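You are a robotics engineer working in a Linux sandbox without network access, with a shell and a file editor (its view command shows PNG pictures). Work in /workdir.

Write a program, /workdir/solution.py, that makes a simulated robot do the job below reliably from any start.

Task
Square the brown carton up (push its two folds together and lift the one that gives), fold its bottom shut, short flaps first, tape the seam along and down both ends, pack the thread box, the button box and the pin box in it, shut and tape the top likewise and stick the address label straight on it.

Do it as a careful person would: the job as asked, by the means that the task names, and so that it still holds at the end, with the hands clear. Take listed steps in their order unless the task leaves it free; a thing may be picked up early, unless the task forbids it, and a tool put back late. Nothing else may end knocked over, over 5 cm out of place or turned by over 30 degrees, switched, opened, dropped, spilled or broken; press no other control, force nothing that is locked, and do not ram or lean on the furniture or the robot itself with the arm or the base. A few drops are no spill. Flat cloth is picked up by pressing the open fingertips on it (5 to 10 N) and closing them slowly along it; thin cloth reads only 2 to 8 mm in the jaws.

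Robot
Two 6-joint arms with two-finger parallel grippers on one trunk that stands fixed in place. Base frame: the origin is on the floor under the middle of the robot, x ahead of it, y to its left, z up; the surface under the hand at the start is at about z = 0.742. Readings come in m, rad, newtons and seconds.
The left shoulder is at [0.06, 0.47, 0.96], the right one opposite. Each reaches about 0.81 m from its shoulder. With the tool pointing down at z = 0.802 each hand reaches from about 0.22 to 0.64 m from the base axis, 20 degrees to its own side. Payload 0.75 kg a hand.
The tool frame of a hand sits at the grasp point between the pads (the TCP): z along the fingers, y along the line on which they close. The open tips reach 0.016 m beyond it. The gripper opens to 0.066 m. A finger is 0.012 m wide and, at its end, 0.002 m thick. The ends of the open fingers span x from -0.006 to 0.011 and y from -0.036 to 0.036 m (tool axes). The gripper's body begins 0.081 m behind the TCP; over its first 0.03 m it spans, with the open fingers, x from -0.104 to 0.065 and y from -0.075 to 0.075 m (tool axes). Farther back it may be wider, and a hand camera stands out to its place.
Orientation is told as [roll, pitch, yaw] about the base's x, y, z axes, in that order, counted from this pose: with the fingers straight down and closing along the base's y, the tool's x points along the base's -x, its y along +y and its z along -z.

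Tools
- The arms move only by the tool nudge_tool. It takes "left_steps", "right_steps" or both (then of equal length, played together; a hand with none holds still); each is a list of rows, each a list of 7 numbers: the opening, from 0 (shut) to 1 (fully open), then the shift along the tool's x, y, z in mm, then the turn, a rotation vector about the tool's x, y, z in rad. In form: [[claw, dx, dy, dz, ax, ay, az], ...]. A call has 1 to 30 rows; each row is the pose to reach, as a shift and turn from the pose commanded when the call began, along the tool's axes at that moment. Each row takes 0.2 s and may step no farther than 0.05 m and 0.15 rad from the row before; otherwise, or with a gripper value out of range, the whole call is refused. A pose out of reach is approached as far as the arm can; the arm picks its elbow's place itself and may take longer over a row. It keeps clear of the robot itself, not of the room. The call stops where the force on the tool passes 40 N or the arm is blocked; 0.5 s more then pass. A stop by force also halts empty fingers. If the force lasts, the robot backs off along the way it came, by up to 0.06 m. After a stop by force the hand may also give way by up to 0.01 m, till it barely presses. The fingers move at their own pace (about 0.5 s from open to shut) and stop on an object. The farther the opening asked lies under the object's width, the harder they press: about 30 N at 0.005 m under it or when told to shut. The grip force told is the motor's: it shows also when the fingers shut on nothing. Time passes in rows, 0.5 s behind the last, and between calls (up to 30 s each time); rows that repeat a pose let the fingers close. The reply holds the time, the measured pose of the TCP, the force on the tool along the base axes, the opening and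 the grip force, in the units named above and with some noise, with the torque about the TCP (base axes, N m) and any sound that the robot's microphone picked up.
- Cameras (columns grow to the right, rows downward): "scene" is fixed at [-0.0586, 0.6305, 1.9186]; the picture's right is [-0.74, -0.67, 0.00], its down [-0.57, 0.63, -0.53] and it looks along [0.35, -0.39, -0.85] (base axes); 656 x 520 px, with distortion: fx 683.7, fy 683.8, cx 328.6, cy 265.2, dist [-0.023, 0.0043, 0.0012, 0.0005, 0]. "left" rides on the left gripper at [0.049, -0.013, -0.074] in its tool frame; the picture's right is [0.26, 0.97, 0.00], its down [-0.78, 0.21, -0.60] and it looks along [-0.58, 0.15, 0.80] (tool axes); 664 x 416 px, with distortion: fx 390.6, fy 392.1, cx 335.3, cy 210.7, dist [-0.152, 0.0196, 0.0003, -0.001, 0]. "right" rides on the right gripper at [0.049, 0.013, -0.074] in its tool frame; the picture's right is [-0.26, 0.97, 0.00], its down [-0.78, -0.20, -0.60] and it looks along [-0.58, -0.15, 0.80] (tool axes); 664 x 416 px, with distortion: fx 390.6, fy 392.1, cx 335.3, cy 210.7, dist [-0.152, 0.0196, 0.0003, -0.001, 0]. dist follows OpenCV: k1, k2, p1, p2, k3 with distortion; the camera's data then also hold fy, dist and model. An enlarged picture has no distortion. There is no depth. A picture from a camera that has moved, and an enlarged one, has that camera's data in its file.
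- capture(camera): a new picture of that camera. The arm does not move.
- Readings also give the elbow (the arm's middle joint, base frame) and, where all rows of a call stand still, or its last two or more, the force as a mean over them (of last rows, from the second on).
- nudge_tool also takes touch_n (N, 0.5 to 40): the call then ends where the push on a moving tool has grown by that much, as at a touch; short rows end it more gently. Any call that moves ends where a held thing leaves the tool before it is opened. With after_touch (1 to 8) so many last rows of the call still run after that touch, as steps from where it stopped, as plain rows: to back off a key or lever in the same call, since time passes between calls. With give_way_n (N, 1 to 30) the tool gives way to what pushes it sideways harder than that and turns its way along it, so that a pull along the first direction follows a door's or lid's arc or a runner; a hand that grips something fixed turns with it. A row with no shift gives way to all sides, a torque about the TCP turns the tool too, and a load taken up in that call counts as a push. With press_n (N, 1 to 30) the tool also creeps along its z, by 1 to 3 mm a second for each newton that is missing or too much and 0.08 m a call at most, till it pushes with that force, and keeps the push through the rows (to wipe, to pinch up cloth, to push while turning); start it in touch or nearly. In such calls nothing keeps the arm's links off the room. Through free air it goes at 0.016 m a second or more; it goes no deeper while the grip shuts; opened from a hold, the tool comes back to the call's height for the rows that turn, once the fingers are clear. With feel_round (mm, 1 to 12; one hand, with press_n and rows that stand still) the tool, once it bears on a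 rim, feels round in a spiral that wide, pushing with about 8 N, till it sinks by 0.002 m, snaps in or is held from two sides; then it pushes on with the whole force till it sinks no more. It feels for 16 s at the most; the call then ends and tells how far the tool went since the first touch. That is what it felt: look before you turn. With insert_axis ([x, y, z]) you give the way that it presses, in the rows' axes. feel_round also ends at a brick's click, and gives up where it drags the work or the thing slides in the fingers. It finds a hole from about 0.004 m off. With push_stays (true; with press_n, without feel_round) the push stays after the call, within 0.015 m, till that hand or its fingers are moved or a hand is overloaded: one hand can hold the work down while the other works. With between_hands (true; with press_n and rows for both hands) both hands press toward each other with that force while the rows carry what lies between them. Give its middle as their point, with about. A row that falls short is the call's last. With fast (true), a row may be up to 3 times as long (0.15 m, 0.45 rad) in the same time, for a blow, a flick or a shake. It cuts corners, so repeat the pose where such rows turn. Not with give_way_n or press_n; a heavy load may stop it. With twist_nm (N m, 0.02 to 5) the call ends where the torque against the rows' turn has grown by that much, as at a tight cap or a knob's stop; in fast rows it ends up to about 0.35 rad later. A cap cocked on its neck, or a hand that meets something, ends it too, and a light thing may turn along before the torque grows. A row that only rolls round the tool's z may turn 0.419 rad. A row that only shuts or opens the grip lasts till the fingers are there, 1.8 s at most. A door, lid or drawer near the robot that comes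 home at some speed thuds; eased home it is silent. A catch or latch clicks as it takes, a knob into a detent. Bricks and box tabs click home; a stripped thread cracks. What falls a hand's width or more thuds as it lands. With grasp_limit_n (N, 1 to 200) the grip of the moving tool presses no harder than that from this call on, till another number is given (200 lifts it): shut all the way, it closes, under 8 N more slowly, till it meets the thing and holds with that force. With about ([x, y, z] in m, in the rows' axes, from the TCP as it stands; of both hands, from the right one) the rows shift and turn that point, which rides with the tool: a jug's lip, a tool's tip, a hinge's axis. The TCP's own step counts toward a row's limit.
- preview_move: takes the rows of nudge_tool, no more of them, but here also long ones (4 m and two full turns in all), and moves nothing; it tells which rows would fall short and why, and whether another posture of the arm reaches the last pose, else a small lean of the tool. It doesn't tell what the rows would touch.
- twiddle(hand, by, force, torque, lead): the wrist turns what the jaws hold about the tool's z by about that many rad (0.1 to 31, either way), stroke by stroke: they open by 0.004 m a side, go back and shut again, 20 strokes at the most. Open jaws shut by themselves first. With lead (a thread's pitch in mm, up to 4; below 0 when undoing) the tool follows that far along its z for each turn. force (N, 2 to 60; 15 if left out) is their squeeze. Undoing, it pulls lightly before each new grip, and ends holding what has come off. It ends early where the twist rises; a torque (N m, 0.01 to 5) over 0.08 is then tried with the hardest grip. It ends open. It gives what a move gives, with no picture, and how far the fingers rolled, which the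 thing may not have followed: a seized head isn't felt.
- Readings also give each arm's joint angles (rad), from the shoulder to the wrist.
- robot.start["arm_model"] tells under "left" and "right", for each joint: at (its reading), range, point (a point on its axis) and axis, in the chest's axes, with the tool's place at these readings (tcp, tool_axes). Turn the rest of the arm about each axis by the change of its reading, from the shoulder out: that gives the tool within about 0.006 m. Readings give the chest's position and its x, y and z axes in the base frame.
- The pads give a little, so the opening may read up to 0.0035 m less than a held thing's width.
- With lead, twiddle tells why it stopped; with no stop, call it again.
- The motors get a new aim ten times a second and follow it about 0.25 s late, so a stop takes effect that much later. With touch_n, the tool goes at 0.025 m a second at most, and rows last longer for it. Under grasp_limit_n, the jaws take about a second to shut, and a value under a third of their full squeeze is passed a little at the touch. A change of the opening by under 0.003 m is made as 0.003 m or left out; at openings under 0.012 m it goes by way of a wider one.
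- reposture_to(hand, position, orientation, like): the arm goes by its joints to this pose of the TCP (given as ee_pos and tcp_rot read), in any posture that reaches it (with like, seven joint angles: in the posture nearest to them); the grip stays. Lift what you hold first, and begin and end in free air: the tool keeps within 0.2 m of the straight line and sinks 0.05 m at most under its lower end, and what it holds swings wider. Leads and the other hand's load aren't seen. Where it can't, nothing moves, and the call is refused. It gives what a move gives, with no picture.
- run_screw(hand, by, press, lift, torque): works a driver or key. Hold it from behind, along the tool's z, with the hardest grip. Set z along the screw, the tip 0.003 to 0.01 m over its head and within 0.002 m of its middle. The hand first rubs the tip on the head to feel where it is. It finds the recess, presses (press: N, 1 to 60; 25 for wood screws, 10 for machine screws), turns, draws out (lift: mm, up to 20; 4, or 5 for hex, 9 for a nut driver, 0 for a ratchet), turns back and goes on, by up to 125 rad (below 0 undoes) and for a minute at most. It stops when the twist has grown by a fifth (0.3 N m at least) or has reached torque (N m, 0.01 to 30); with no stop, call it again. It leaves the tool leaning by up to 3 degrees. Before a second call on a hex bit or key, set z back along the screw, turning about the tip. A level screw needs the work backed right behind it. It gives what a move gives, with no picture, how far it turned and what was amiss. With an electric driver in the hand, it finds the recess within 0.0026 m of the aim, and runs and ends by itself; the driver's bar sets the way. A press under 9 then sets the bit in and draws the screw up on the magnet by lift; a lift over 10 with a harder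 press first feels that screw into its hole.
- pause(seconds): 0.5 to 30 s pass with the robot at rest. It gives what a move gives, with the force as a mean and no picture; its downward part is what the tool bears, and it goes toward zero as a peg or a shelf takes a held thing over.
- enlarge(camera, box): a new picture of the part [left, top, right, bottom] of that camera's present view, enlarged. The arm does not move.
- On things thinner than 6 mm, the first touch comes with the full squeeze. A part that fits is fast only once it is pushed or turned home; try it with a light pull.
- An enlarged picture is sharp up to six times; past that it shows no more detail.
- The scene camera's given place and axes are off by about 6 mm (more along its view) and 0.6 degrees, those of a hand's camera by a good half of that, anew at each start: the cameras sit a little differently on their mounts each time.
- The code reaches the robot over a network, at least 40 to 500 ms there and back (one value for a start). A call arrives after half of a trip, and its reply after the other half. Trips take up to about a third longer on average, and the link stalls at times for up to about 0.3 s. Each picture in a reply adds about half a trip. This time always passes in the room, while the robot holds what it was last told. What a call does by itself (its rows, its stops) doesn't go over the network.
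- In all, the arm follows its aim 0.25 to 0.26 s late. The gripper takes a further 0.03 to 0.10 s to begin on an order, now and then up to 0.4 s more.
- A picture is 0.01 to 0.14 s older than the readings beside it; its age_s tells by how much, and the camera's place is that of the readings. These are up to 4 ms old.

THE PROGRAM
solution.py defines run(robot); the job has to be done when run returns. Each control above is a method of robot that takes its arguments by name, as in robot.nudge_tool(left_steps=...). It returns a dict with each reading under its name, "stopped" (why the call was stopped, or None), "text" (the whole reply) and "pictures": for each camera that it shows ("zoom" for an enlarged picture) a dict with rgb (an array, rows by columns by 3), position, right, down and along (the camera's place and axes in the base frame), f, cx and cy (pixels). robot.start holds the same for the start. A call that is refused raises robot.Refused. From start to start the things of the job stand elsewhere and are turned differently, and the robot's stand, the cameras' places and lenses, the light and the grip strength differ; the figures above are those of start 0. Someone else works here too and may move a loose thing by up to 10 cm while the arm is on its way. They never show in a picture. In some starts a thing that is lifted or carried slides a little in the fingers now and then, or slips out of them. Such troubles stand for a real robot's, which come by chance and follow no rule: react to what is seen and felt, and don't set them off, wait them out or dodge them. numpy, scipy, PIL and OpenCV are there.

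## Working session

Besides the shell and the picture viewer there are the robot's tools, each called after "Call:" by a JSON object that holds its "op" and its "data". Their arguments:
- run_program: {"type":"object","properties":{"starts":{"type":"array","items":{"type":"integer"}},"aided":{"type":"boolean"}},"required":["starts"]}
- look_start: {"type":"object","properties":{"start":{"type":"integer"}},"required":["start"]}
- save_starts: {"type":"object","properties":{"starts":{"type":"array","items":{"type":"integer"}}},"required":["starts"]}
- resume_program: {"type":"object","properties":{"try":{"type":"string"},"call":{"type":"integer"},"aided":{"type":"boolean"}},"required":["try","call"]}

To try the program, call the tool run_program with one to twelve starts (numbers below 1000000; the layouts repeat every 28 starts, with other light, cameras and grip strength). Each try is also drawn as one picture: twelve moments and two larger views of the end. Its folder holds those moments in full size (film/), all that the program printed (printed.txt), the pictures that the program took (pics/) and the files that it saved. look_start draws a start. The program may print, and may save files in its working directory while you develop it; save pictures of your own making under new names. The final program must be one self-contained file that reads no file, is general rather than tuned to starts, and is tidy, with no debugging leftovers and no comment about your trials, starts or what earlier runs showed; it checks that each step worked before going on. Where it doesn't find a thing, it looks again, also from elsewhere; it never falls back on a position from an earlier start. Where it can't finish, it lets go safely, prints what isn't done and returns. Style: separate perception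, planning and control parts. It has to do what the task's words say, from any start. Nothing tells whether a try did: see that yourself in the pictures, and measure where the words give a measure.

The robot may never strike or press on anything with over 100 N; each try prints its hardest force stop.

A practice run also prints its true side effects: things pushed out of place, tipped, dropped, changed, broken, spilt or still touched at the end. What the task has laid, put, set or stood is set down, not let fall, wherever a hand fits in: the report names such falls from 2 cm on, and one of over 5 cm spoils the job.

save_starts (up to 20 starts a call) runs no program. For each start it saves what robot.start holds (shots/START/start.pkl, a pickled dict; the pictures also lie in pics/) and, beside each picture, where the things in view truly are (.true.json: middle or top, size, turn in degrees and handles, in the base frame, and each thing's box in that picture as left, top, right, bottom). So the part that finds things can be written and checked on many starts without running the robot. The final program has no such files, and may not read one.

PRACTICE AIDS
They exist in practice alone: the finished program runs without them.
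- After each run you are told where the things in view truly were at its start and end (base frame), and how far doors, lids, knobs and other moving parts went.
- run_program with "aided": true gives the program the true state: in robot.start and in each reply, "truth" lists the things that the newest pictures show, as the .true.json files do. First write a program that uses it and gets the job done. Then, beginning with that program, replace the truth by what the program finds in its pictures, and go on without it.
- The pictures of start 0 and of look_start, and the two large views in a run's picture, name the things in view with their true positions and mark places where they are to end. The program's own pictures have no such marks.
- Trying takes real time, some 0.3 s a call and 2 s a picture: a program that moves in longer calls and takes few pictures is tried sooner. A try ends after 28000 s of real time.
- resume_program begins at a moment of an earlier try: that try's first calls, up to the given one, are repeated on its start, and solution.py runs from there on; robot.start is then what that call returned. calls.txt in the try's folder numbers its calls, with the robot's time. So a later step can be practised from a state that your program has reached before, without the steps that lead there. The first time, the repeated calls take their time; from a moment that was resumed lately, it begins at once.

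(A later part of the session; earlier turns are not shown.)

Call:
{"op": "resume_program", "data": {"try": "080_start1", "call": 246, "aided": true}}

```text
start 1: the program ran to its end; ended at 605 s after 13 calls; force stops 0; side effects: pc carton back bottom is still touched; pc gun is still touched; picture: runs/086_start1/film.png
truly, at the start (base frame, m): brown carton middle [0.384, 0.123, 0.744], turned -104.0 degrees; thread box middle [0.326, 0.539, 0.757], turned 128.0 degrees; brown carton inside top [0.343, 0.133, 0.815], turned -104.0 degrees; button box middle [0.416, 0.38, 0.756], turned -155.0 degrees; pin box middle [0.549, 0.357, 0.753], turned -104.0 degrees; address label middle [0.345, -0.204, 0.815], turned -103.0 degrees; brown carton back bottom flap middle [0.27, 0.007, 0.753], turned to 0.0 degrees (shut 90.0, open 0.0); brown carton back wall middle [0.351, -0.013, 0.753], turned to 178.0 degrees (shut 90.0, open 0.0); brown carton front bottom flap middle [0.303, 0.143, 0.744], turned to 0.0 degrees (shut 90.0, open 0.0); brown carton left bottom flap middle [0.314, 0.171, 0.75], turned to 0.0 degrees (shut 90.0, open 0.0); brown carton left wall middle [0.391, 0.152, 0.75], turned to 2.0 degrees (shut 90.0, open 0.0); brown carton back top flap middle [0.433, -0.033, 0.753], turned to 0.0 degrees (shut 90.0, open 0.0); brown carton front top flap middle [0.466, 0.103, 0.744], turned to 0.0 degrees (shut 90.0, open 0.0); brown carton left top flap middle [0.469, 0.133, 0.75], turned to 0.0 degrees (shut 90.0, open 0.0); label feeder middle [0.377, -0.211, 0.777], turned -103.0 degrees; blue tape gun middle [0.557, -0.272, 0.769], turned 83.0 degrees
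truly, at the end (base frame, m): brown carton middle [0.369, -0.082, 0.861], turned -29.0 degrees; thread box middle [0.326, 0.539, 0.757], turned 128.0 degrees; brown carton inside top [0.404, -0.02, 0.903], turned -29.0 degrees; button box middle [0.324, 0.403, 0.756], turned 175.0 degrees; pin box middle [0.548, 0.403, 0.753], turned -164.0 degrees; brown carton back bottom flap middle [0.421, 0.012, 0.909], turned to 90.3 degrees (shut 90.0, open 0.0); brown carton back wall middle [0.438, 0.044, 0.861], turned to 89.5 degrees (shut 90.0, open 0.0); blue tape gun middle [0.225, 0.078, 1.007], turned -39.0 degrees; brown carton left bottom flap middle [0.346, 0.013, 0.905], turned to 90.0 degrees (shut 90.0, open 0.0); brown carton front bottom flap middle [0.386, -0.051, 0.909], turned to 90.2 degrees (shut 90.0, open 0.0); brown carton left wall middle [0.315, 0.031, 0.861], turned to 90.5 degrees (shut 90.0, open 0.0); brown carton right wall middle [0.492, -0.069, 0.861], turned to 90.5 degrees (shut 90.0, open 0.0); brown carton back top flap middle [0.438, 0.043, 0.777], turned to 0.7 degrees (shut 90.0, open 0.0); brown carton left top flap middle [0.315, 0.031, 0.781], turned to 0.0 degrees (shut 90.0, open 0.0); brown carton front top flap middle [0.369, -0.082, 0.777], turned to 1.2 degrees (shut 90.0, open 0.0); label feeder middle [0.377, -0.211, 0.777], turned -103.0 degrees
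truly, parts that move: brown carton back bottom flap turns from 90 (shut) to 0 (open) degrees: 0 at the start, -0.1 to 90.4 on the way, 90.3 at the end; brown carton back wall turns from 90 (shut) to 0 (open) degrees: 178 at the start, 45 to 178 on the way, 89.5 at the end; brown carton front bottom flap turns from 90 (shut) to 0 (open) degrees: 0 at the start, 0 to 90.3 on the way, 90.2 at the end; brown carton left bottom flap turns from 90 (shut) to 0 (open) degrees: 0 at the start, 0 to 144 on the way, 90 at the end; brown carton left wall turns from 90 (shut) to 0 (open) degrees: 2 at the start, 2 to 135 on the way, 90.5 at the end; brown carton back top flap turns from 90 (shut) to 0 (open) degrees: 0 at the start, 0 to 2.7 on the way, 0.7 at the end; brown carton front top flap turns from 90 (shut) to 0 (open) degrees: 0 at the start, -0.5 to 2.4 on the way, 1.2 at the end; brown carton left top flap turns from 90 (shut) to 0 (open) degrees: 0 at the start, 0 to 0 on the way, 0 at the end
```

```bash
cd /workdir; cat runs/086_start1/log.txt | cut -c1-220
```

```text
[247]   roll start at [-117.    1.   -4.] true [-115.   -0.   -5.] rot [-0.7 -0.  -1.1] [0.369, -0.082, 0.861] F [ 12. -15.  -6.] g 21.9 q2 1.03
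[249]   roll (-0.115, -0.007, 28, 2, -1) at [-116.    3.   -5.] true [-115.   -0.  -10.] rot [-0.8 -0.2 -1.9] [0.369, -0.082, 0.861] F [-4.  3. -1.] g 21.9 q2 1.03
[251]   roll (-0.114, -0.009, 28, 3.5, -1) at [-112.    5.   -7.] true [-116.   -2.  -15.] rot [ 0.6 -1.8 -3.6] [0.369, -0.082, 0.861] F [-4.  2.  0.] g 21.9 q2 1.04
[253]   roll (-0.113, -0.012, 28, 5, -1) at [-108.    6.   -7.] true [-116.   -6.  -19.] rot [ 3.  -4.4 -5.1] [0.369, -0.082, 0.861] F [-5.  1.  1.] g 22.1 q2 1.04
[254] heard rip
[255]   roll (-0.113, -0.009, 28, 6.5, -1) at [-105.    7.   -7.] true [-116.  -10.  -22.] rot [ 4.  -6.  -6.2] [0.369, -0.082, 0.861] F [  5. -13.  -5.] g 22.3 q2 1.04
[257]   roll (-0.113, -0.009, 28, 8, -1) at [-103.    8.   -6.] true [-117.  -11.  -22.] rot [ 4.4 -6.7 -6.5] [0.369, -0.082, 0.861] F [-11.   7.  -2.] g 22.3 q2 1.04
[259]   roll (-0.113, -0.005, 28, 8, -1) at [-102.    5.   -8.] true [-117.  -15.  -25.] rot [ 5.1 -7.4 -6.8] [0.369, -0.082, 0.861] F [ 1. -8. -7.] g 22.3 q2 1.04
```

```bash
cd /workdir; ls; wc -l src/*; cat solution.py
```

```text
bak
dev
pics
runs
shots
solution.py
src
start0
view
   134 src/10_geometry.py
   137 src/20_arm.py
   432 src/30_vision.py
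   293 src/35_shapes.py
    96 src/40_calibration.py
   200 src/50_planning.py
   232 src/55_paths.py
   357 src/56_paths2.py
   269 src/60_control.py
    99 src/70_workplace.py
   127 src/80_survey.py
   236 src/82_square.py
   197 src/84_close.py
   138 src/86_pack.py
   194 src/90_run.py
  3141 total
import sys; sys.path.insert(0,'/workdir/dev')
from harness import *
def run(robot):
    r=Proxy(robot); place=restore('080_start1/4',r); G['n']=246; arms=place.arms; G['spy']=1
    arms._note(robot.start)
    d=[d for d in load_shots('080_start1') if d['n']==229][0]; place.things=d['things']; c=place.things[CARTON]
    H=arms[LEFT]; H.aim=Goal(*H.pose,0.0,-16*Z); H.sent=H.commands([H.aim])[0][:2]; H.in_step=True
    K=arms[RIGHT]; K.aim=Goal(*K.pose,0.0,ZERO); note_gun(K,HANGING_GUN.carried(HOME,K.pose))
    shots=[x for x in load_shots('080_start1') if x['n'] in (228,229)]
    g,f=fit_held_gun(HANGING_GUN.carried(HOME,d['hands'][RIGHT]),d['hands'][RIGHT],[place.calibration.view(decoded(x)) for x in shots],list(place.things.values()))
    note_gun(K,g.carried(d['hands'][RIGHT],K.pose))
    K.sent=K.commands([K.aim])[0][:2]; K.in_step=True
    spy(place,'start')
    for st in TAPE_PRESS+((-.113,-.009,28,6.5,-1),(-.113,-.009,28,8,-1),(-.113,-.005,28,8,-1)):
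        sol.roll(place,[st])
```

```bash
cd /workdir; cat src/84_close.py
```

```text
def fold_flaps(place, short):
    """Folds a pair of the upper flaps farther than they are to stay, as they spring back."""
    arms, carton = place.arms, place.things[CARTON]
    fold, back = (SHORT_FOLD, SHORT_RETURN) if short else (LONG_FOLD, LONG_RETURN)
    paths, cost = folding_paths(carton, short, fold + back, place.fixed())
    print("fold", cost)
    place.take_places({side: path[0] for side, path in paths.items()})
    if carton_has_moved(place):
        return
    arms.settle(*SIDES)
    arms.move({side: path[1:len(fold)] for side, path in paths.items()}, step=0.01)
    arms.wait(15)
    arms.move({side: path[len(fold):] for side, path in paths.items()}, step=0.02)
    pair = SHORT_FLAPS if short else LONG_FLAPS
    joints = carton.joints.copy()
    joints[list(pair)] = 85 if short else 52
    place.things[CARTON] = carton.at(joints=joints)
    inspect(place, loose=pair)


def note_gun(hand, gun):
    hand.hold(GUN, gun, GUN_BALLS)
    hand.load, hand.load_centre = GUN_MASS, hand.held.p
    hand.tool_point, hand.upright = hand.held.point(ROLLER), hand.held.R[:, 2]


def measure_gun(place, views):
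    """Finds how the gun lies in the right hand; tells whether it is there at all."""
    hand = place.arms[RIGHT]
    if abs(hand.opening - HANDLE_WIDTH) > 0.006:
        return False
    expected = hand.held.carried(HOME, hand.pose)
    gun, fit = fit_held_gun(expected, hand.pose, views, list(place.things.values()))
    print("gun", round(float(fit), 2), (expected.R.T @ (gun.point(ROLLER) - expected.point(ROLLER)) * 1000).round(), np.degrees(rotvec(expected.R.T @ gun.R)).round())
    if fit > 0.3:
        note_gun(hand, gun)
    return fit > 0.3


def gun_views(place):
    return [place.view(RIGHT), place.close_view(place.things[GUN].point(GUN_GRASP), 0.22)]


def swing_gun(place, angle):
    """Swings the gun about its roll, where it lies."""
    arms, gun = place.arms, place.things[GUN]
    path = easiest(RIGHT, gun_swings(gun, angle), place.fixed(without=GUN))[0]
    place.take_places({RIGHT: path[0]})
    path = last_look(place, GUN, gun_views(place), path)
    if not path:
        return
    arms.move({RIGHT: path[0]})
    arms.settle(RIGHT)
    arms.move({RIGHT: path[1:3]}, step=0.01, hold=1)
    arms.move({RIGHT: path[3:]}, step=0.008)
    place.things[GUN] = swung(gun, angle)
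    locate(place, GUN, gun_views(place))


def take_gun(place):
    """Grips the gun by its handle; lifted, it swings down until it bears on the palm."""
    arms, hand, gun = place.arms, place.arms[RIGHT], place.things[GUN]
    angle = plan_gun_swing(gun, place.fixed(without=GUN))
    if angle:
        if place.gun_heading is None:
            place.gun_heading = heading(gun.R[:, 0])
        swing_gun(place, angle)
        return
    path = easiest(RIGHT, gun_grasps(gun), place.fixed(without=GUN))[0]
    place.take_places({RIGHT: path[0]})
    path = last_look(place, GUN, gun_views(place), path)
    if not path:
        return
    goal, gun = path[1], place.things[GUN]
    arms.move({RIGHT: goal.by(0.025 * Z)})
    arms.settle(RIGHT)
    arms.move({RIGHT: goal}, step=0.01)
    arms.grip(RIGHT, 0.0, hold=4, grasp_limit_n=200)
    if abs(hand.opening - HANDLE_WIDTH) > 0.006:
        raise Trouble("the fingers missed the handle of the gun")
    if place.gun_home is None:
        place.gun_grasp, place.gun_home = goal, gun
    del place.things[GUN]
    note_gun(hand, HANGING_GUN.carried(HOME, hand.pose))
    hand.tool_point, hand.load_centre = None, vec(0.05, 0, 0.03)
    arms.move({RIGHT: gun_lift(goal)}, step=0.005, restarts=1)
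    note_gun(hand, hand.held.carried(HOME, hand.pose))


def put_gun(place):
    """Lays the gun down where it was taken from; it swings back as its roller meets the table."""
    arms, hand, goal = place.arms, place.arms[RIGHT], place.gun_grasp._replace(grip=0.0)
    low, high = gun_lift(goal)
    place.travel(RIGHT, high)
    hand.tool_point = None
    arms.move({RIGHT: low}, step=0.01)
    arms.move({RIGHT: goal}, step=0.005, restarts=1)
    hand.let_go()
    place.things[GUN], place.gun_home = place.gun_home, None
    arms.grip(RIGHT, 0.6)
    arms.shift(RIGHT, 0.08 * Z)
    locate(place, GUN, gun_views(place))


def bear_down(place, path, force):
    """Brings the left hand down along a path to the top of the carton, and keeps it pressed."""
    arms, goal = place.arms, path[-1]
    arms.settle(LEFT)
    arms.move({LEFT: [goal.by(0.025 * Z), goal.by(push=-5 * Z), goal.by(push=-force * Z)]}, step=0.01)
    print("bear", (arms[LEFT].pose[0] - goal.p).round(4))
    if abs(arms[LEFT].pose[0][2] - goal.p[2]) > 0.008:
        raise Trouble("the left hand did not come to rest on the shut flaps")


def lift_off(place):
    """Lifts the left hand off the carton; its tips are drawn back first, as they may have sunk in."""
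    aim = place.arms[LEFT].aim
    back, share = unit(-aim.R[:, 2] * vec(1, 1, 0)), norm(aim.push) / 16
    place.arms.move({LEFT: [aim.by(by * back, push=share * (pull * back - down * Z))
                            for by, pull, down in EASING_OFF]}, step=0.002, hold=1)
    place.arms.shift(LEFT, 0.06 * Z)


def roll(place, stages, hold=0):
    """Takes the gun through stages of the taping; gives the sounds that it made."""
    arms, heard = place.arms, len(place.arms.sounds)
    arms.move({RIGHT: taping_path(place.things[CARTON], arms[RIGHT].held, stages)},
              step=0.006, spin=0.05, hold=hold, restarts=1)
    return arms.sounds[heard:]


def start_strip(place):
    """Rolls tape up the far end and on to the long flaps, which the left hand holds shut."""
    arms, hand, carton = place.arms, place.arms[RIGHT], place.things[CARTON]
    hold = easiest(LEFT, seam_holds(carton), place.fixed())[0]
    place.take_places({LEFT: hold[0], RIGHT: taping_path(carton, hand.held, TAPE_NEAR)[0]})
    if carton_has_moved(place):
        return False
    bear_down(place, hold, 16)
    place.things[CARTON] = place.things[CARTON].with_joints(UPPER, 90, 90, 90, 90)
    if not measure_gun(place, [place.view(LEFT), place.close_view(hand.point() + 0.07 * Z, 0.2)]):
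        raise Trouble("the gun is not in the hand as it should be")
    roll(place, TAPE_NEAR[1:])
    arms.settle(RIGHT, tolerance=0.003)
    roll(place, TAPE_UP, hold=2)
    for stages in (TAPE_OVER, TAPE_IN):
        roll(place, stages)
        arms.settle(RIGHT, tolerance=0.004)
    roll(place, TAPE_ON)
    return True


def run_strip(place):
    lift_off(place)
    hold = easiest(LEFT, side_holds(place.things[CARTON]), place.fixed())[0]
    place.travel(LEFT, hold[0])
    bear_down(place, hold, 16)
    roll(place, TAPE_ALONG)


def end_strip(place):
    """Rolls the tape down the near end, and tilts the gun until its teeth cut it.

    Pressed on that end, the gun turns in the fingers and prises them open: the wider they are,
    the lower the roller is.
    """
    arms, hand = place.arms, place.arms[RIGHT]
    roll(place, TAPE_OFF)
    arms.settle(RIGHT, tolerance=0.004)
    opening, sunk = hand.opening, 0.0
    for along, above, rise, inward, down in TAPE_PRESS:
        roll(place, [(along, above + sunk / 2, rise, inward, down)])
        sunk = np.interp(hand.opening - opening, (0, 0.0011, 0.0035), (0.004, 0.016, 0.03))
        print("prised", hand.opening - opening, sunk)
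    above = min(sunk - TAPE_TAIL, -0.012)
    roll(place, [(along, above, rise, inward, down)])
    cut = any("snap" in roll(place, [(along, above, rise, inward, 0)]) for rise in (44, 52, 60, 68))
    roll(place, TAPE_AWAY[:2])
    lift_off(place)
    place.rest(LEFT, around(place.things[CARTON].top, 0.15))
    roll(place, TAPE_AWAY[2:])
    print("cut", cut)


def tape_is_on(place):
    """Looks at the seam and both ends of the carton."""
    carton = place.things[CARTON]
    views = [place.look(side, carton.top + sign * 0.09 * carton.u, 0.06, -sign * carton.u - 1.2 * Z, 0.22)
             for side, sign in zip(SIDES, (-1, 1))]
    for side in SIDES:
        place.rest(side, around(carton.top, 0.15))
    views.insert(0, place.close_view(carton.centre, 0.2))
    if not track(place, views):
        views += inspect(place)
    marks = tape_marks(place.things[CARTON], views)
    print("tape", marks.round(2))
    return not (marks < 0.08).any()
```

```bash
cd /workdir; cat src/56_paths2.py
```

```text
# ---- turning the standing carton ----

def turning_paths(carton, target):
    """Ways in which the left hand can pinch an upright flap and draw the carton along by it."""
    short = carton.joints[UPPER + NEAR_END] < 15
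    out = -X if short else Y
    hinge = ((LENGTH if short else WIDTH) + CARD) / 2 * out - short * SHORT_FLAP_DROP * Z
    for lean, roll in itertools.product((0, 12, 24, 36), (-90, 90)):
        path = []
        for share in np.linspace(0, 1, 9):
            axes = glide(carton, target, min(1.3 * share, 1)).R
            top = carton.top + share ** 2 * (target.top - carton.top)
            point = top + axes @ (hinge + 0.029 * blend(Z, out, share ** 2 * lean))
            R = within_reach(LEFT, point, aimed(heading(-axes @ out), share ** 2 * lean, roll), ZERO)
            path.append(Goal(point, R, 0.7, ZERO))
        above = path[0].p + 0.075 * Z
        yield [path[0]._replace(p=above, R=within_reach(LEFT, above, path[0].R, ZERO))] + path


# ---- folding flaps: the flap's angle, the fingertip's radius, tilt, opening and force ----

SHORT_FOLD = ((-12, 0.088, 22, 0.7, 0), (-16, 0.055, 22, 0.7, 0), (0, 0.053, 22, 0.7, 0),
              (20, 0.053, 22, 0.7, 3), (45, 0.052, 22, 0.7, 4), (70, 0.05, 22, 0.5, 4),
              (90, 0.046, 22, 0.2, 4), (115, 0.042, 20, 0, 5), (135, 0.04, 15, 0, 5),
              (160, 0.036, 12, 0, 6))
SHORT_RETURN = ((135, 0.04, 15, 0, 3), (110, 0.04, 20, 0, 0), (80, 0.04, 22, 0, 0),
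                (45, 0.06, 22, 0, 0), (20, 0.11, 22, 0, 0))
LONG_FOLD = ((-10, 0.095, 30, 0.7, 0), (-16, 0.052, 30, 0.7, 0), (0, 0.05, 30, 0.7, 0),
             (25, 0.05, 30, 0.7, 4), (45, 0.05, 35, 0.5, 5), (70, 0.048, 38, 0.3, 5),
             (92, 0.045, 38, 0.1, 6))
LONG_RETURN = ((70, 0.048, 38, 0.1, 2), (40, 0.05, 35, 0.1, 0), (10, 0.08, 35, 0.1, 0))


def on_flap(side, hinge, inward, lean, angle, radius, tilt, grip, force):
    """The fingers astride a flap, with the pad of the outer one on it."""
    R = turn(inward, lean) @ aimed(heading(inward), tilt, -90 if side == LEFT else 90)
    pad = vec(0.003, -JAW / 2 * grip * np.sign(R[:, 1] @ inward), TIP)
    normal = blend(inward, -Z, angle)
    point = hinge + radius * blend(Z, inward, angle) - 0.002 * normal
    R = within_reach(side, point, R, pad)
    return Goal(point - R @ pad, R, grip, force * normal)


def folding_paths(carton, short, stages, obstacles):
    """Paths on which both hands fold a pair of flaps together, and their strain."""
    paths = {}
    if short:
        blocks = carton.blocks()
        obstacles = obstacles.plus([blocks[3 + flap]._replace(half=blocks[3 + flap].half - 0.014)
                                    for flap in LONG_FLAPS])
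    for side, sign in zip(SIDES, (1, -1)):
        if short:
            inward, across = sign * carton.u, blend(carton.u, carton.v, carton.corner_angle)
            middle = carton.top - (LENGTH + CARD) / 2 * inward - SHORT_FLAP_DROP * Z
            hinges = [middle + aside * across for aside in (0.02, 0.035, 0.005)]
            leans = (0, -11, 11) if side == LEFT else (-11, 0, -22)
        else:
            inward = -sign * carton.v
            hinges = [carton.top - (WIDTH + CARD) / 2 * inward]
            leans = (-22, -11, -33, 0) if side == LEFT else (0, 11, -11)
        flap = (SHORT_FLAPS if short else LONG_FLAPS)[side == LEFT]
        outward = min(carton.joints[flap] + 6, 0)
        paths[side] = easiest(side, ([on_flap(side, hinge, inward, lean,
                                              angle + outward * (angle < 0), *stage)
                                      for angle, *stage in stages]
                                     for hinge in hinges for lean in leans), obstacles)[0]
    return paths, strain(paths, obstacles)


# ---- taping: the roller's place along and above the seam, the handle's rise, the force ----

GUN_GRASP, GUN_GRASP_TILT, GUN_HANG = vec(-0.089, -0.025, -0.007), 24, 48
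GUN_BALLS = np.c_[[ROLLER, vec(0.095, -0.033, 0), vec(0.054, -0.038, 0), ZERO, vec(-0.076, -0.023, 0),
                   vec(-0.166, -0.025, 0)], (0.03, 0.03, 0.035, 0.062, 0.03, 0.022)]
HANGING_GUN = KINDS[GUN].model.at(ZERO).carried((GUN_GRASP, aimed(0, GUN_HANG, 180)), HOME)
TAPE_NEAR = ((0.143, 0.03, 72, 0, 0), (0.135, -0.04, 78, 0, 0), (0.124, -0.04, 78, 0, 0))
TAPE_UP = ((0.116, -0.04, 78, 0, 0), (0.109, -0.04, 78, -7, 0), (0.109, -0.002, 78, -7, 0))
TAPE_OVER = ((0.111, 0.008, 78, -4, 0), (0.111, 0.023, 77, -1, 0))
TAPE_IN = ((0.088, 0.021, 77, -1, 0),)
TAPE_ON = ((0.085, 0.014, 77, -1, -12), (0.035, 0.014, 77, -1, -12))
TAPE_ALONG = ((-0.03, 0.014, 65, -1, -12), (-0.104, 0.014, 45, -1, -10))
TAPE_OFF = ((-0.112, 0.011, 42, 0, -9), (-0.118, 0.003, 35, 0, -3), (-0.119, -0.005, 28, 0, 0))
TAPE_PRESS = ((-0.115, -0.007, 28, 2, -1), (-0.114, -0.009, 28, 3.5, -1), (-0.113, -0.012, 28, 5, -1))
TAPE_TAIL = 0.04
TAPE_AWAY = ((-0.13, -0.02, 50, 0, 0), (-0.13, 0.04, 58, 0, 0), (-0.1, 0.065, 62, 0, 0))


def cargo_of(held, balls):
    return np.c_[held.p + balls[:, :3] @ held.R.T, balls[:, 3]]


def gun_grasps(gun):
    for tilt in (GUN_GRASP_TILT, GUN_GRASP_TILT + 5):
        goal = Goal(gun.point(GUN_GRASP), gun.R @ aimed(0, tilt, 180), 0.6, ZERO)
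        yield [goal.by(0.07 * Z), goal]


def span_of(side, goal):
    """How far the wrist is from the shoulder."""
    return norm(goal.p - HAND_LENGTH * goal.R[:, 2] - SHOULDER[side])


def gun_lift(grasp):
    """Straight up while the gun swings down in the fingers, then nearer to the shoulder."""
    inward = unit((SHOULDER[RIGHT] - grasp.p) * vec(1, 1, 0))
    return [grasp.by(0.1 * Z, grip=0.0), grasp.by(0.15 * Z + 0.02 * inward, grip=0.0)]


def swung(gun, angle):
    return gun.at(R=turn(Z, angle) @ gun.R)


def gun_swings(gun, angle):
    """Paths on which the fingers, loosely astride the handle, swing the gun about its roll."""
    for along in (-0.165, -0.13):
        path = []
        for share in np.linspace(0, 1, 7):
            stage = swung(gun, share * angle)
            point = stage.point(vec(along, -0.025, -0.008))
            R = within_reach(RIGHT, point + 0.05 * Z, stage.R @ aimed(0, 0, 180), reach=0.588)
            path.append(tips_at(point, R, 0.58, ZERO))
        yield ([path[0].by(up * Z, grip=0.75) for up in (0.055, 0)] + path
               + [path[-1].by(up * Z, grip=0.75) for up in (0, 0.055)])


def plan_gun_swing(gun, obstacles):
    """By how much to swing the gun for its handle to be within easy reach."""
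    def cost(angle):
        grasp = next(gun_grasps(swung(gun, angle)))
        gap = min(obstacles.gap(*footprint(swung(gun, share * angle))) for share in (0.4, 0.7, 1))
        return (0.002 * abs(angle) + 0.4 * (angle != 0) + 2 * ramp(gap, 0.012, 0) * (angle != 0)
                + 20 * max(span_of(RIGHT, grasp[1]) - 0.55, 0) + strain({RIGHT: grasp}, obstacles))

    return min(range(-90, 91, 10), key=cost)


def taping_path(carton, held, stages):
    """Goals for the hand that holds the gun, which lies as held in its frame."""
    path = []
    for along, above, rise, inward, down in stages:
        ahead = -blend(-carton.u, Z, rise)
        R = np.column_stack([ahead, np.cross(ahead, carton.v), -carton.v]) @ held.R.T
        roller = carton.top + along * carton.u + above * Z
        path.append(Goal(roller - R @ held.point(ROLLER), R, 0.0, inward * carton.u + down * Z))
    return path


EASING_OFF = ((0.003, 2, 14), (0.005, 2, 11), (0.006, 2, 8), (0.006, 1, 4), (0.006, 0, 0))


def seam_holds(carton):
    """Paths on which the left hand's open fingers come down on both long flaps."""
    for tilt in (45, 52, 38):
        goal = tips_at(carton.top - 0.04 * carton.u + 0.003 * Z, aimed(heading(carton.u), tilt), 1.0, ZERO)
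        yield [goal.by(0.06 * Z), goal]


def side_holds(carton):
    """Paths on which the left hand's shut tips come down on the carton beside the tape."""
    point = carton.top + 0.055 * carton.v + 0.003 * Z
    for swing in (0, 15, 30):
        R = within_reach(LEFT, point + 0.05 * Z, aimed(heading(-carton.v) + swing, 40, -90))
        goal = tips_at(point, R, 0.0, ZERO)
        yield [goal.by(0.05 * Z), goal]


# ---- turning the carton over between two edges ----

DIAGONAL = np.degrees(np.arctan2(WIDTH, LENGTH))
EDGE_GRIPS = {LEFT: (58, 45, -15), RIGHT: (45, 45, 0)}


def at_edge(side, middle, axis_heading, angle, squeeze=0.0, out=0.0):
    """Open jaws round an upright edge of the carton, turned by angle about its diagonal."""
    axis = bearing(axis_heading)
    inward = axis if side == LEFT else -axis
    first, last, swing = EDGE_GRIPS[side]
    level = np.cos(np.radians(angle))
    tilt = 90 - (90 - (first if level > 0 else last)) * level
    R = turn(Z, swing) @ turn(axis, angle) @ aimed(heading(inward), tilt, 180)
    return tips_at(middle - (0.0935 + out) * inward, R, 1.0, squeeze * inward)


def turning_over(carton, target):
    """The middle between the hands, the heading of the diagonal and the angle, step by step."""
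    start, end = carton.centre - 0.011 * Z, target.centre + 0.011 * Z
    first, last = heading(carton.u) - DIAGONAL, heading(target.u) + DIAGONAL
    stages = [(start + height * Z, first, 0) for height in (0, 0.03, 0.06)]
    for share in np.linspace(0, 1, 19)[1:]:
        middle = start + share * (end - start)
        middle[2] = np.interp(share, (0, 0.15, 0.5, 0.75, 1), (
            start[2] + 0.06, MAT_Z + 0.185, MAT_Z + 0.185, MAT_Z + 0.165, end[2] + 0.07))
        stages.append((middle, first + share * (last - first), 180 * share))
    return stages + [(end + height * Z, last, 180) for height in (0.035, 0)]


def edge_paths(stages, squeeze=0.0, out=0.0):
    return {side: [at_edge(side, *stage, squeeze, out) for stage in stages] for side in SIDES}


# ---- packing: the end that a box goes to, the hand's tilt at the table and in the carton, and
# the least height of the hand there ----

PACKING = {"thread box": (1, -6, 16, 0.818), "button box": (-1, -18, 16, 0.818),
           "pin box": (0, -12, 20, 0.807)}
FLOOR_Z = MAT_Z + 2 * CARD


def in_carton(carton, height, pitch, toward):
    """The left hand in the open carton, swung so that its tips are toward one end (-1 to 1)."""
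    R = turn(Z, heading(carton.v)) @ turn(X, -25 * toward) @ aimed(0, pitch)
    p = carton.centre + 0.034 * carton.v + 0.05 * toward * carton.u
    return Goal(vec(p[0], p[1], height), R, 0.9, ZERO)


def packing_path(carton, held, name):
    """The left hand's way down into the carton until the box nears the floor, and out again."""
    toward, _, pitch, lowest = PACKING[name]
    down = in_carton(carton, 0, pitch, toward)
    height = max(lowest, FLOOR_Z - held.carried(HOME, down[:2]).corners(0)[:, 2].min())
    way_in = ((1.01, pitch + 15, 0), (0.93, pitch, 0), (0.87, pitch - 5, 0),
              (max(0.845, height + 0.015), pitch - 3, 0.3 * toward),
              (height + 0.008, pitch, toward), (height, pitch, toward))
    way_out = ((height + 0.025, pitch, 0.8 * toward), (0.88, pitch, 0.3 * toward),
               (0.95, pitch + 10, 0), (1.0, pitch + 15, 0))
    return [[in_carton(carton, *stage)._replace(grip=None) for stage in way]
            for way in (way_in, way_out)]


# ---- the label: the fingertips' place along and above it, and the fingers' slope ----

LABEL_ASIDE, LABEL_PINCH = 0.032, vec(0.015 - LABEL_LENGTH / 2, 0, 0)
LABEL_LAYING = ((-0.02, 0.09, 35), (-0.018, 0.052, 35), (-0.026, 0.03, 30), (-0.031, 0.012, 25),
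                (-0.033, 0.006, 22))
LABEL_LEAVING = ((-0.033, 0.01, 22), (-0.072, 0.01, 22), (-0.085, 0.05, 30))
LABEL_BALLS = np.array([(0.015, 0, 0, 0.04)])


def pinched_label(roll):
    """The label in the frame of a hand that has pinched its end."""
    return Thing(LABEL_SHAPE, -LABEL_PINCH, LEVEL).carried(tips_at(ZERO, aimed(0, 90, roll))[:2], HOME)


def laid_label(carton):
    return Thing(LABEL_SHAPE, carton.top + carton.R @ vec(0, LABEL_ASIDE, 0.0025), carton.R)


def label_grasps(feeder):
    """Paths on which the fingers close on the label's free end and peel it off the feeder."""
    ahead, point = feeder.R[:, 0], feeder.point(LABEL_PINCH)
    for tilt in (45, 40, 34, 28):
        goal = tips_at(point, aimed(heading(ahead), tilt, -90), 1.0, ZERO)
        yield [goal.by(0.05 * Z), goal, goal.by(0.002 * Z, grip=0.3)] + [
            goal.by(up * Z + on * ahead, grip=0.0)
            for up, on in ((0.006, 0), (0.02, 0), (0.05, 0.012), (0.08, 0.03), (0.13, 0.04))]


def label_path(carton, held, stages, grip=0.0):
    """Goals for the hand that holds the label, which lies as held in its frame."""
    path = []
    for along, above, rise in stages:
        R = carton.R @ turn(Y, rise) @ held.R.T
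        point = carton.top + carton.R @ vec(along, LABEL_ASIDE, above + 0.002)
        path.append(Goal(point - R @ held.point(LABEL_PINCH), R, grip, ZERO))
    return path


def wiping_paths(carton):
    """Paths on which the left hand's shut tips come down on the middle of the label."""
    point = carton.top + carton.R @ vec(-0.005, LABEL_ASIDE + 0.002, 0.002)
    for swing in (0, -12, 12):
        R = within_reach(LEFT, point + 0.05 * Z + 0.04 * carton.u,
                         aimed(heading(-carton.v) + swing, 40, -90))
        goal = tips_at(point, R, 0.0, ZERO)
        yield [goal.by(0.05 * Z), goal]


# ---- the places to work at ----

def standing_cost(carton, fixed, mat):
    """How near a standing carton is to other things and to the edges of the mat and table."""
    points, radii = footprint(carton)
    beyond = np.maximum(np.abs(points - mat.p).max(0)[:2] - MAT_HALF, 0)
    return (np.maximum(1 - fixed.gap(points, radii) / 0.02, 0) ** 2 + 2 * beyond.sum()
            + (beyond[0] / 0.045) ** 3)


def gun_stretch(carton, held):
    """0 if the arm stays well bent all along the seam, 1 if it gets too straight to feel force."""
    path = taping_path(carton, held, TAPE_NEAR + TAPE_OVER + TAPE_OFF + TAPE_PRESS)
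    return max((max(span_of(RIGHT, goal) for goal in path) - 0.55) / 0.038, 0) ** 2


def closing_costs(carton, fixed):
    """The strains of shutting and taping the carton, one by one."""
    yield gun_stretch(carton, HANGING_GUN)
    stages = TAPE_NEAR[:2] + TAPE_OVER[1:] + TAPE_ALONG + TAPE_PRESS + TAPE_AWAY[:2]
    yield strain({RIGHT: taping_path(carton, HANGING_GUN, stages)}, fixed,
                 cargo_of(HANGING_GUN, GUN_BALLS))
    yield easiest(LEFT, seam_holds(carton), fixed)[1]
    yield easiest(LEFT, side_holds(carton), fixed)[1]
    yield folding_paths(carton, True, SHORT_FOLD[::3], fixed)[1]
    yield folding_paths(carton, False, LONG_FOLD[::3], fixed)[1]


def cheapest(trials, first_cost, further_costs):
    """The trial with the least sum of costs, and that sum; hopeless ones are dropped early."""
    best, least = None, np.inf
    for total, trial in sorted(((first_cost(trial), trial) for trial in trials), key=lambda e: e[0]):
        costs = further_costs(trial)
        while total < least:
            cost = next(costs, None)
            if cost is None:
                best, least = trial, total
            else:
                total += cost
    return best, least


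def plan_standing_place(fixed, mat, wish, yaws, lower_shut, further_costs):
    """The easiest place for the standing carton near a wished-for x, y and yaw."""
    trials = [standing_carton((x, y), yaw, lower_shut=lower_shut) for x in np.arange(0.38, 0.53, 0.015)
              for y in wish[1] + np.arange(-0.045, 0.12, 0.015) for yaw in yaws]
    return cheapest(trials, lambda trial: standing_cost(trial, fixed, mat) + 0.01 * abs(
        heading(trial.u) - wish[2]) + norm(trial.centre[:2] - wish[:2]), further_costs)


def bottom_costs(carton, fixed):
    yield strain(edge_paths(turning_over(carton, carton)[:3:2], out=0.035), fixed)
    yield from closing_costs(carton, fixed)


def top_costs(carton, fixed):
    yield strain({RIGHT: label_path(carton, pinched_label(-90), LABEL_LAYING[::4] + LABEL_LEAVING)}, fixed)
    yield from closing_costs(carton, fixed)


def packing_costs(carton, fixed):
    yield strain({LEFT: [in_carton(carton, *stage) for stage in (
        (1.01, 31, 0), (0.93, 16, 0), (0.818, 16, 1), (0.818, 16, -1))]}, fixed)


def plan_closing_place(fixed, fixed_without_gun, mat, top):
    costs = top_costs if top else bottom_costs
    return plan_standing_place(fixed, mat, CLOSING_PLACE, range(-42, -12, 3), top,
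                               lambda trial: costs(trial, fixed_without_gun))[0]


def plan_packing_place(fixed, mat, carton):
    """Where to set the carton down when it is turned over."""
    def costs(trial):
        yield from packing_costs(trial, fixed)
        stages = turning_over(carton, trial)
        yield strain(edge_paths(stages[-1:], out=0.05), fixed)
        yield strain(edge_paths(stages[::2]), fixed)

    return plan_standing_place(fixed, mat, PACKING_PLACE, range(-120, -89, 5), True, costs)[0]
```

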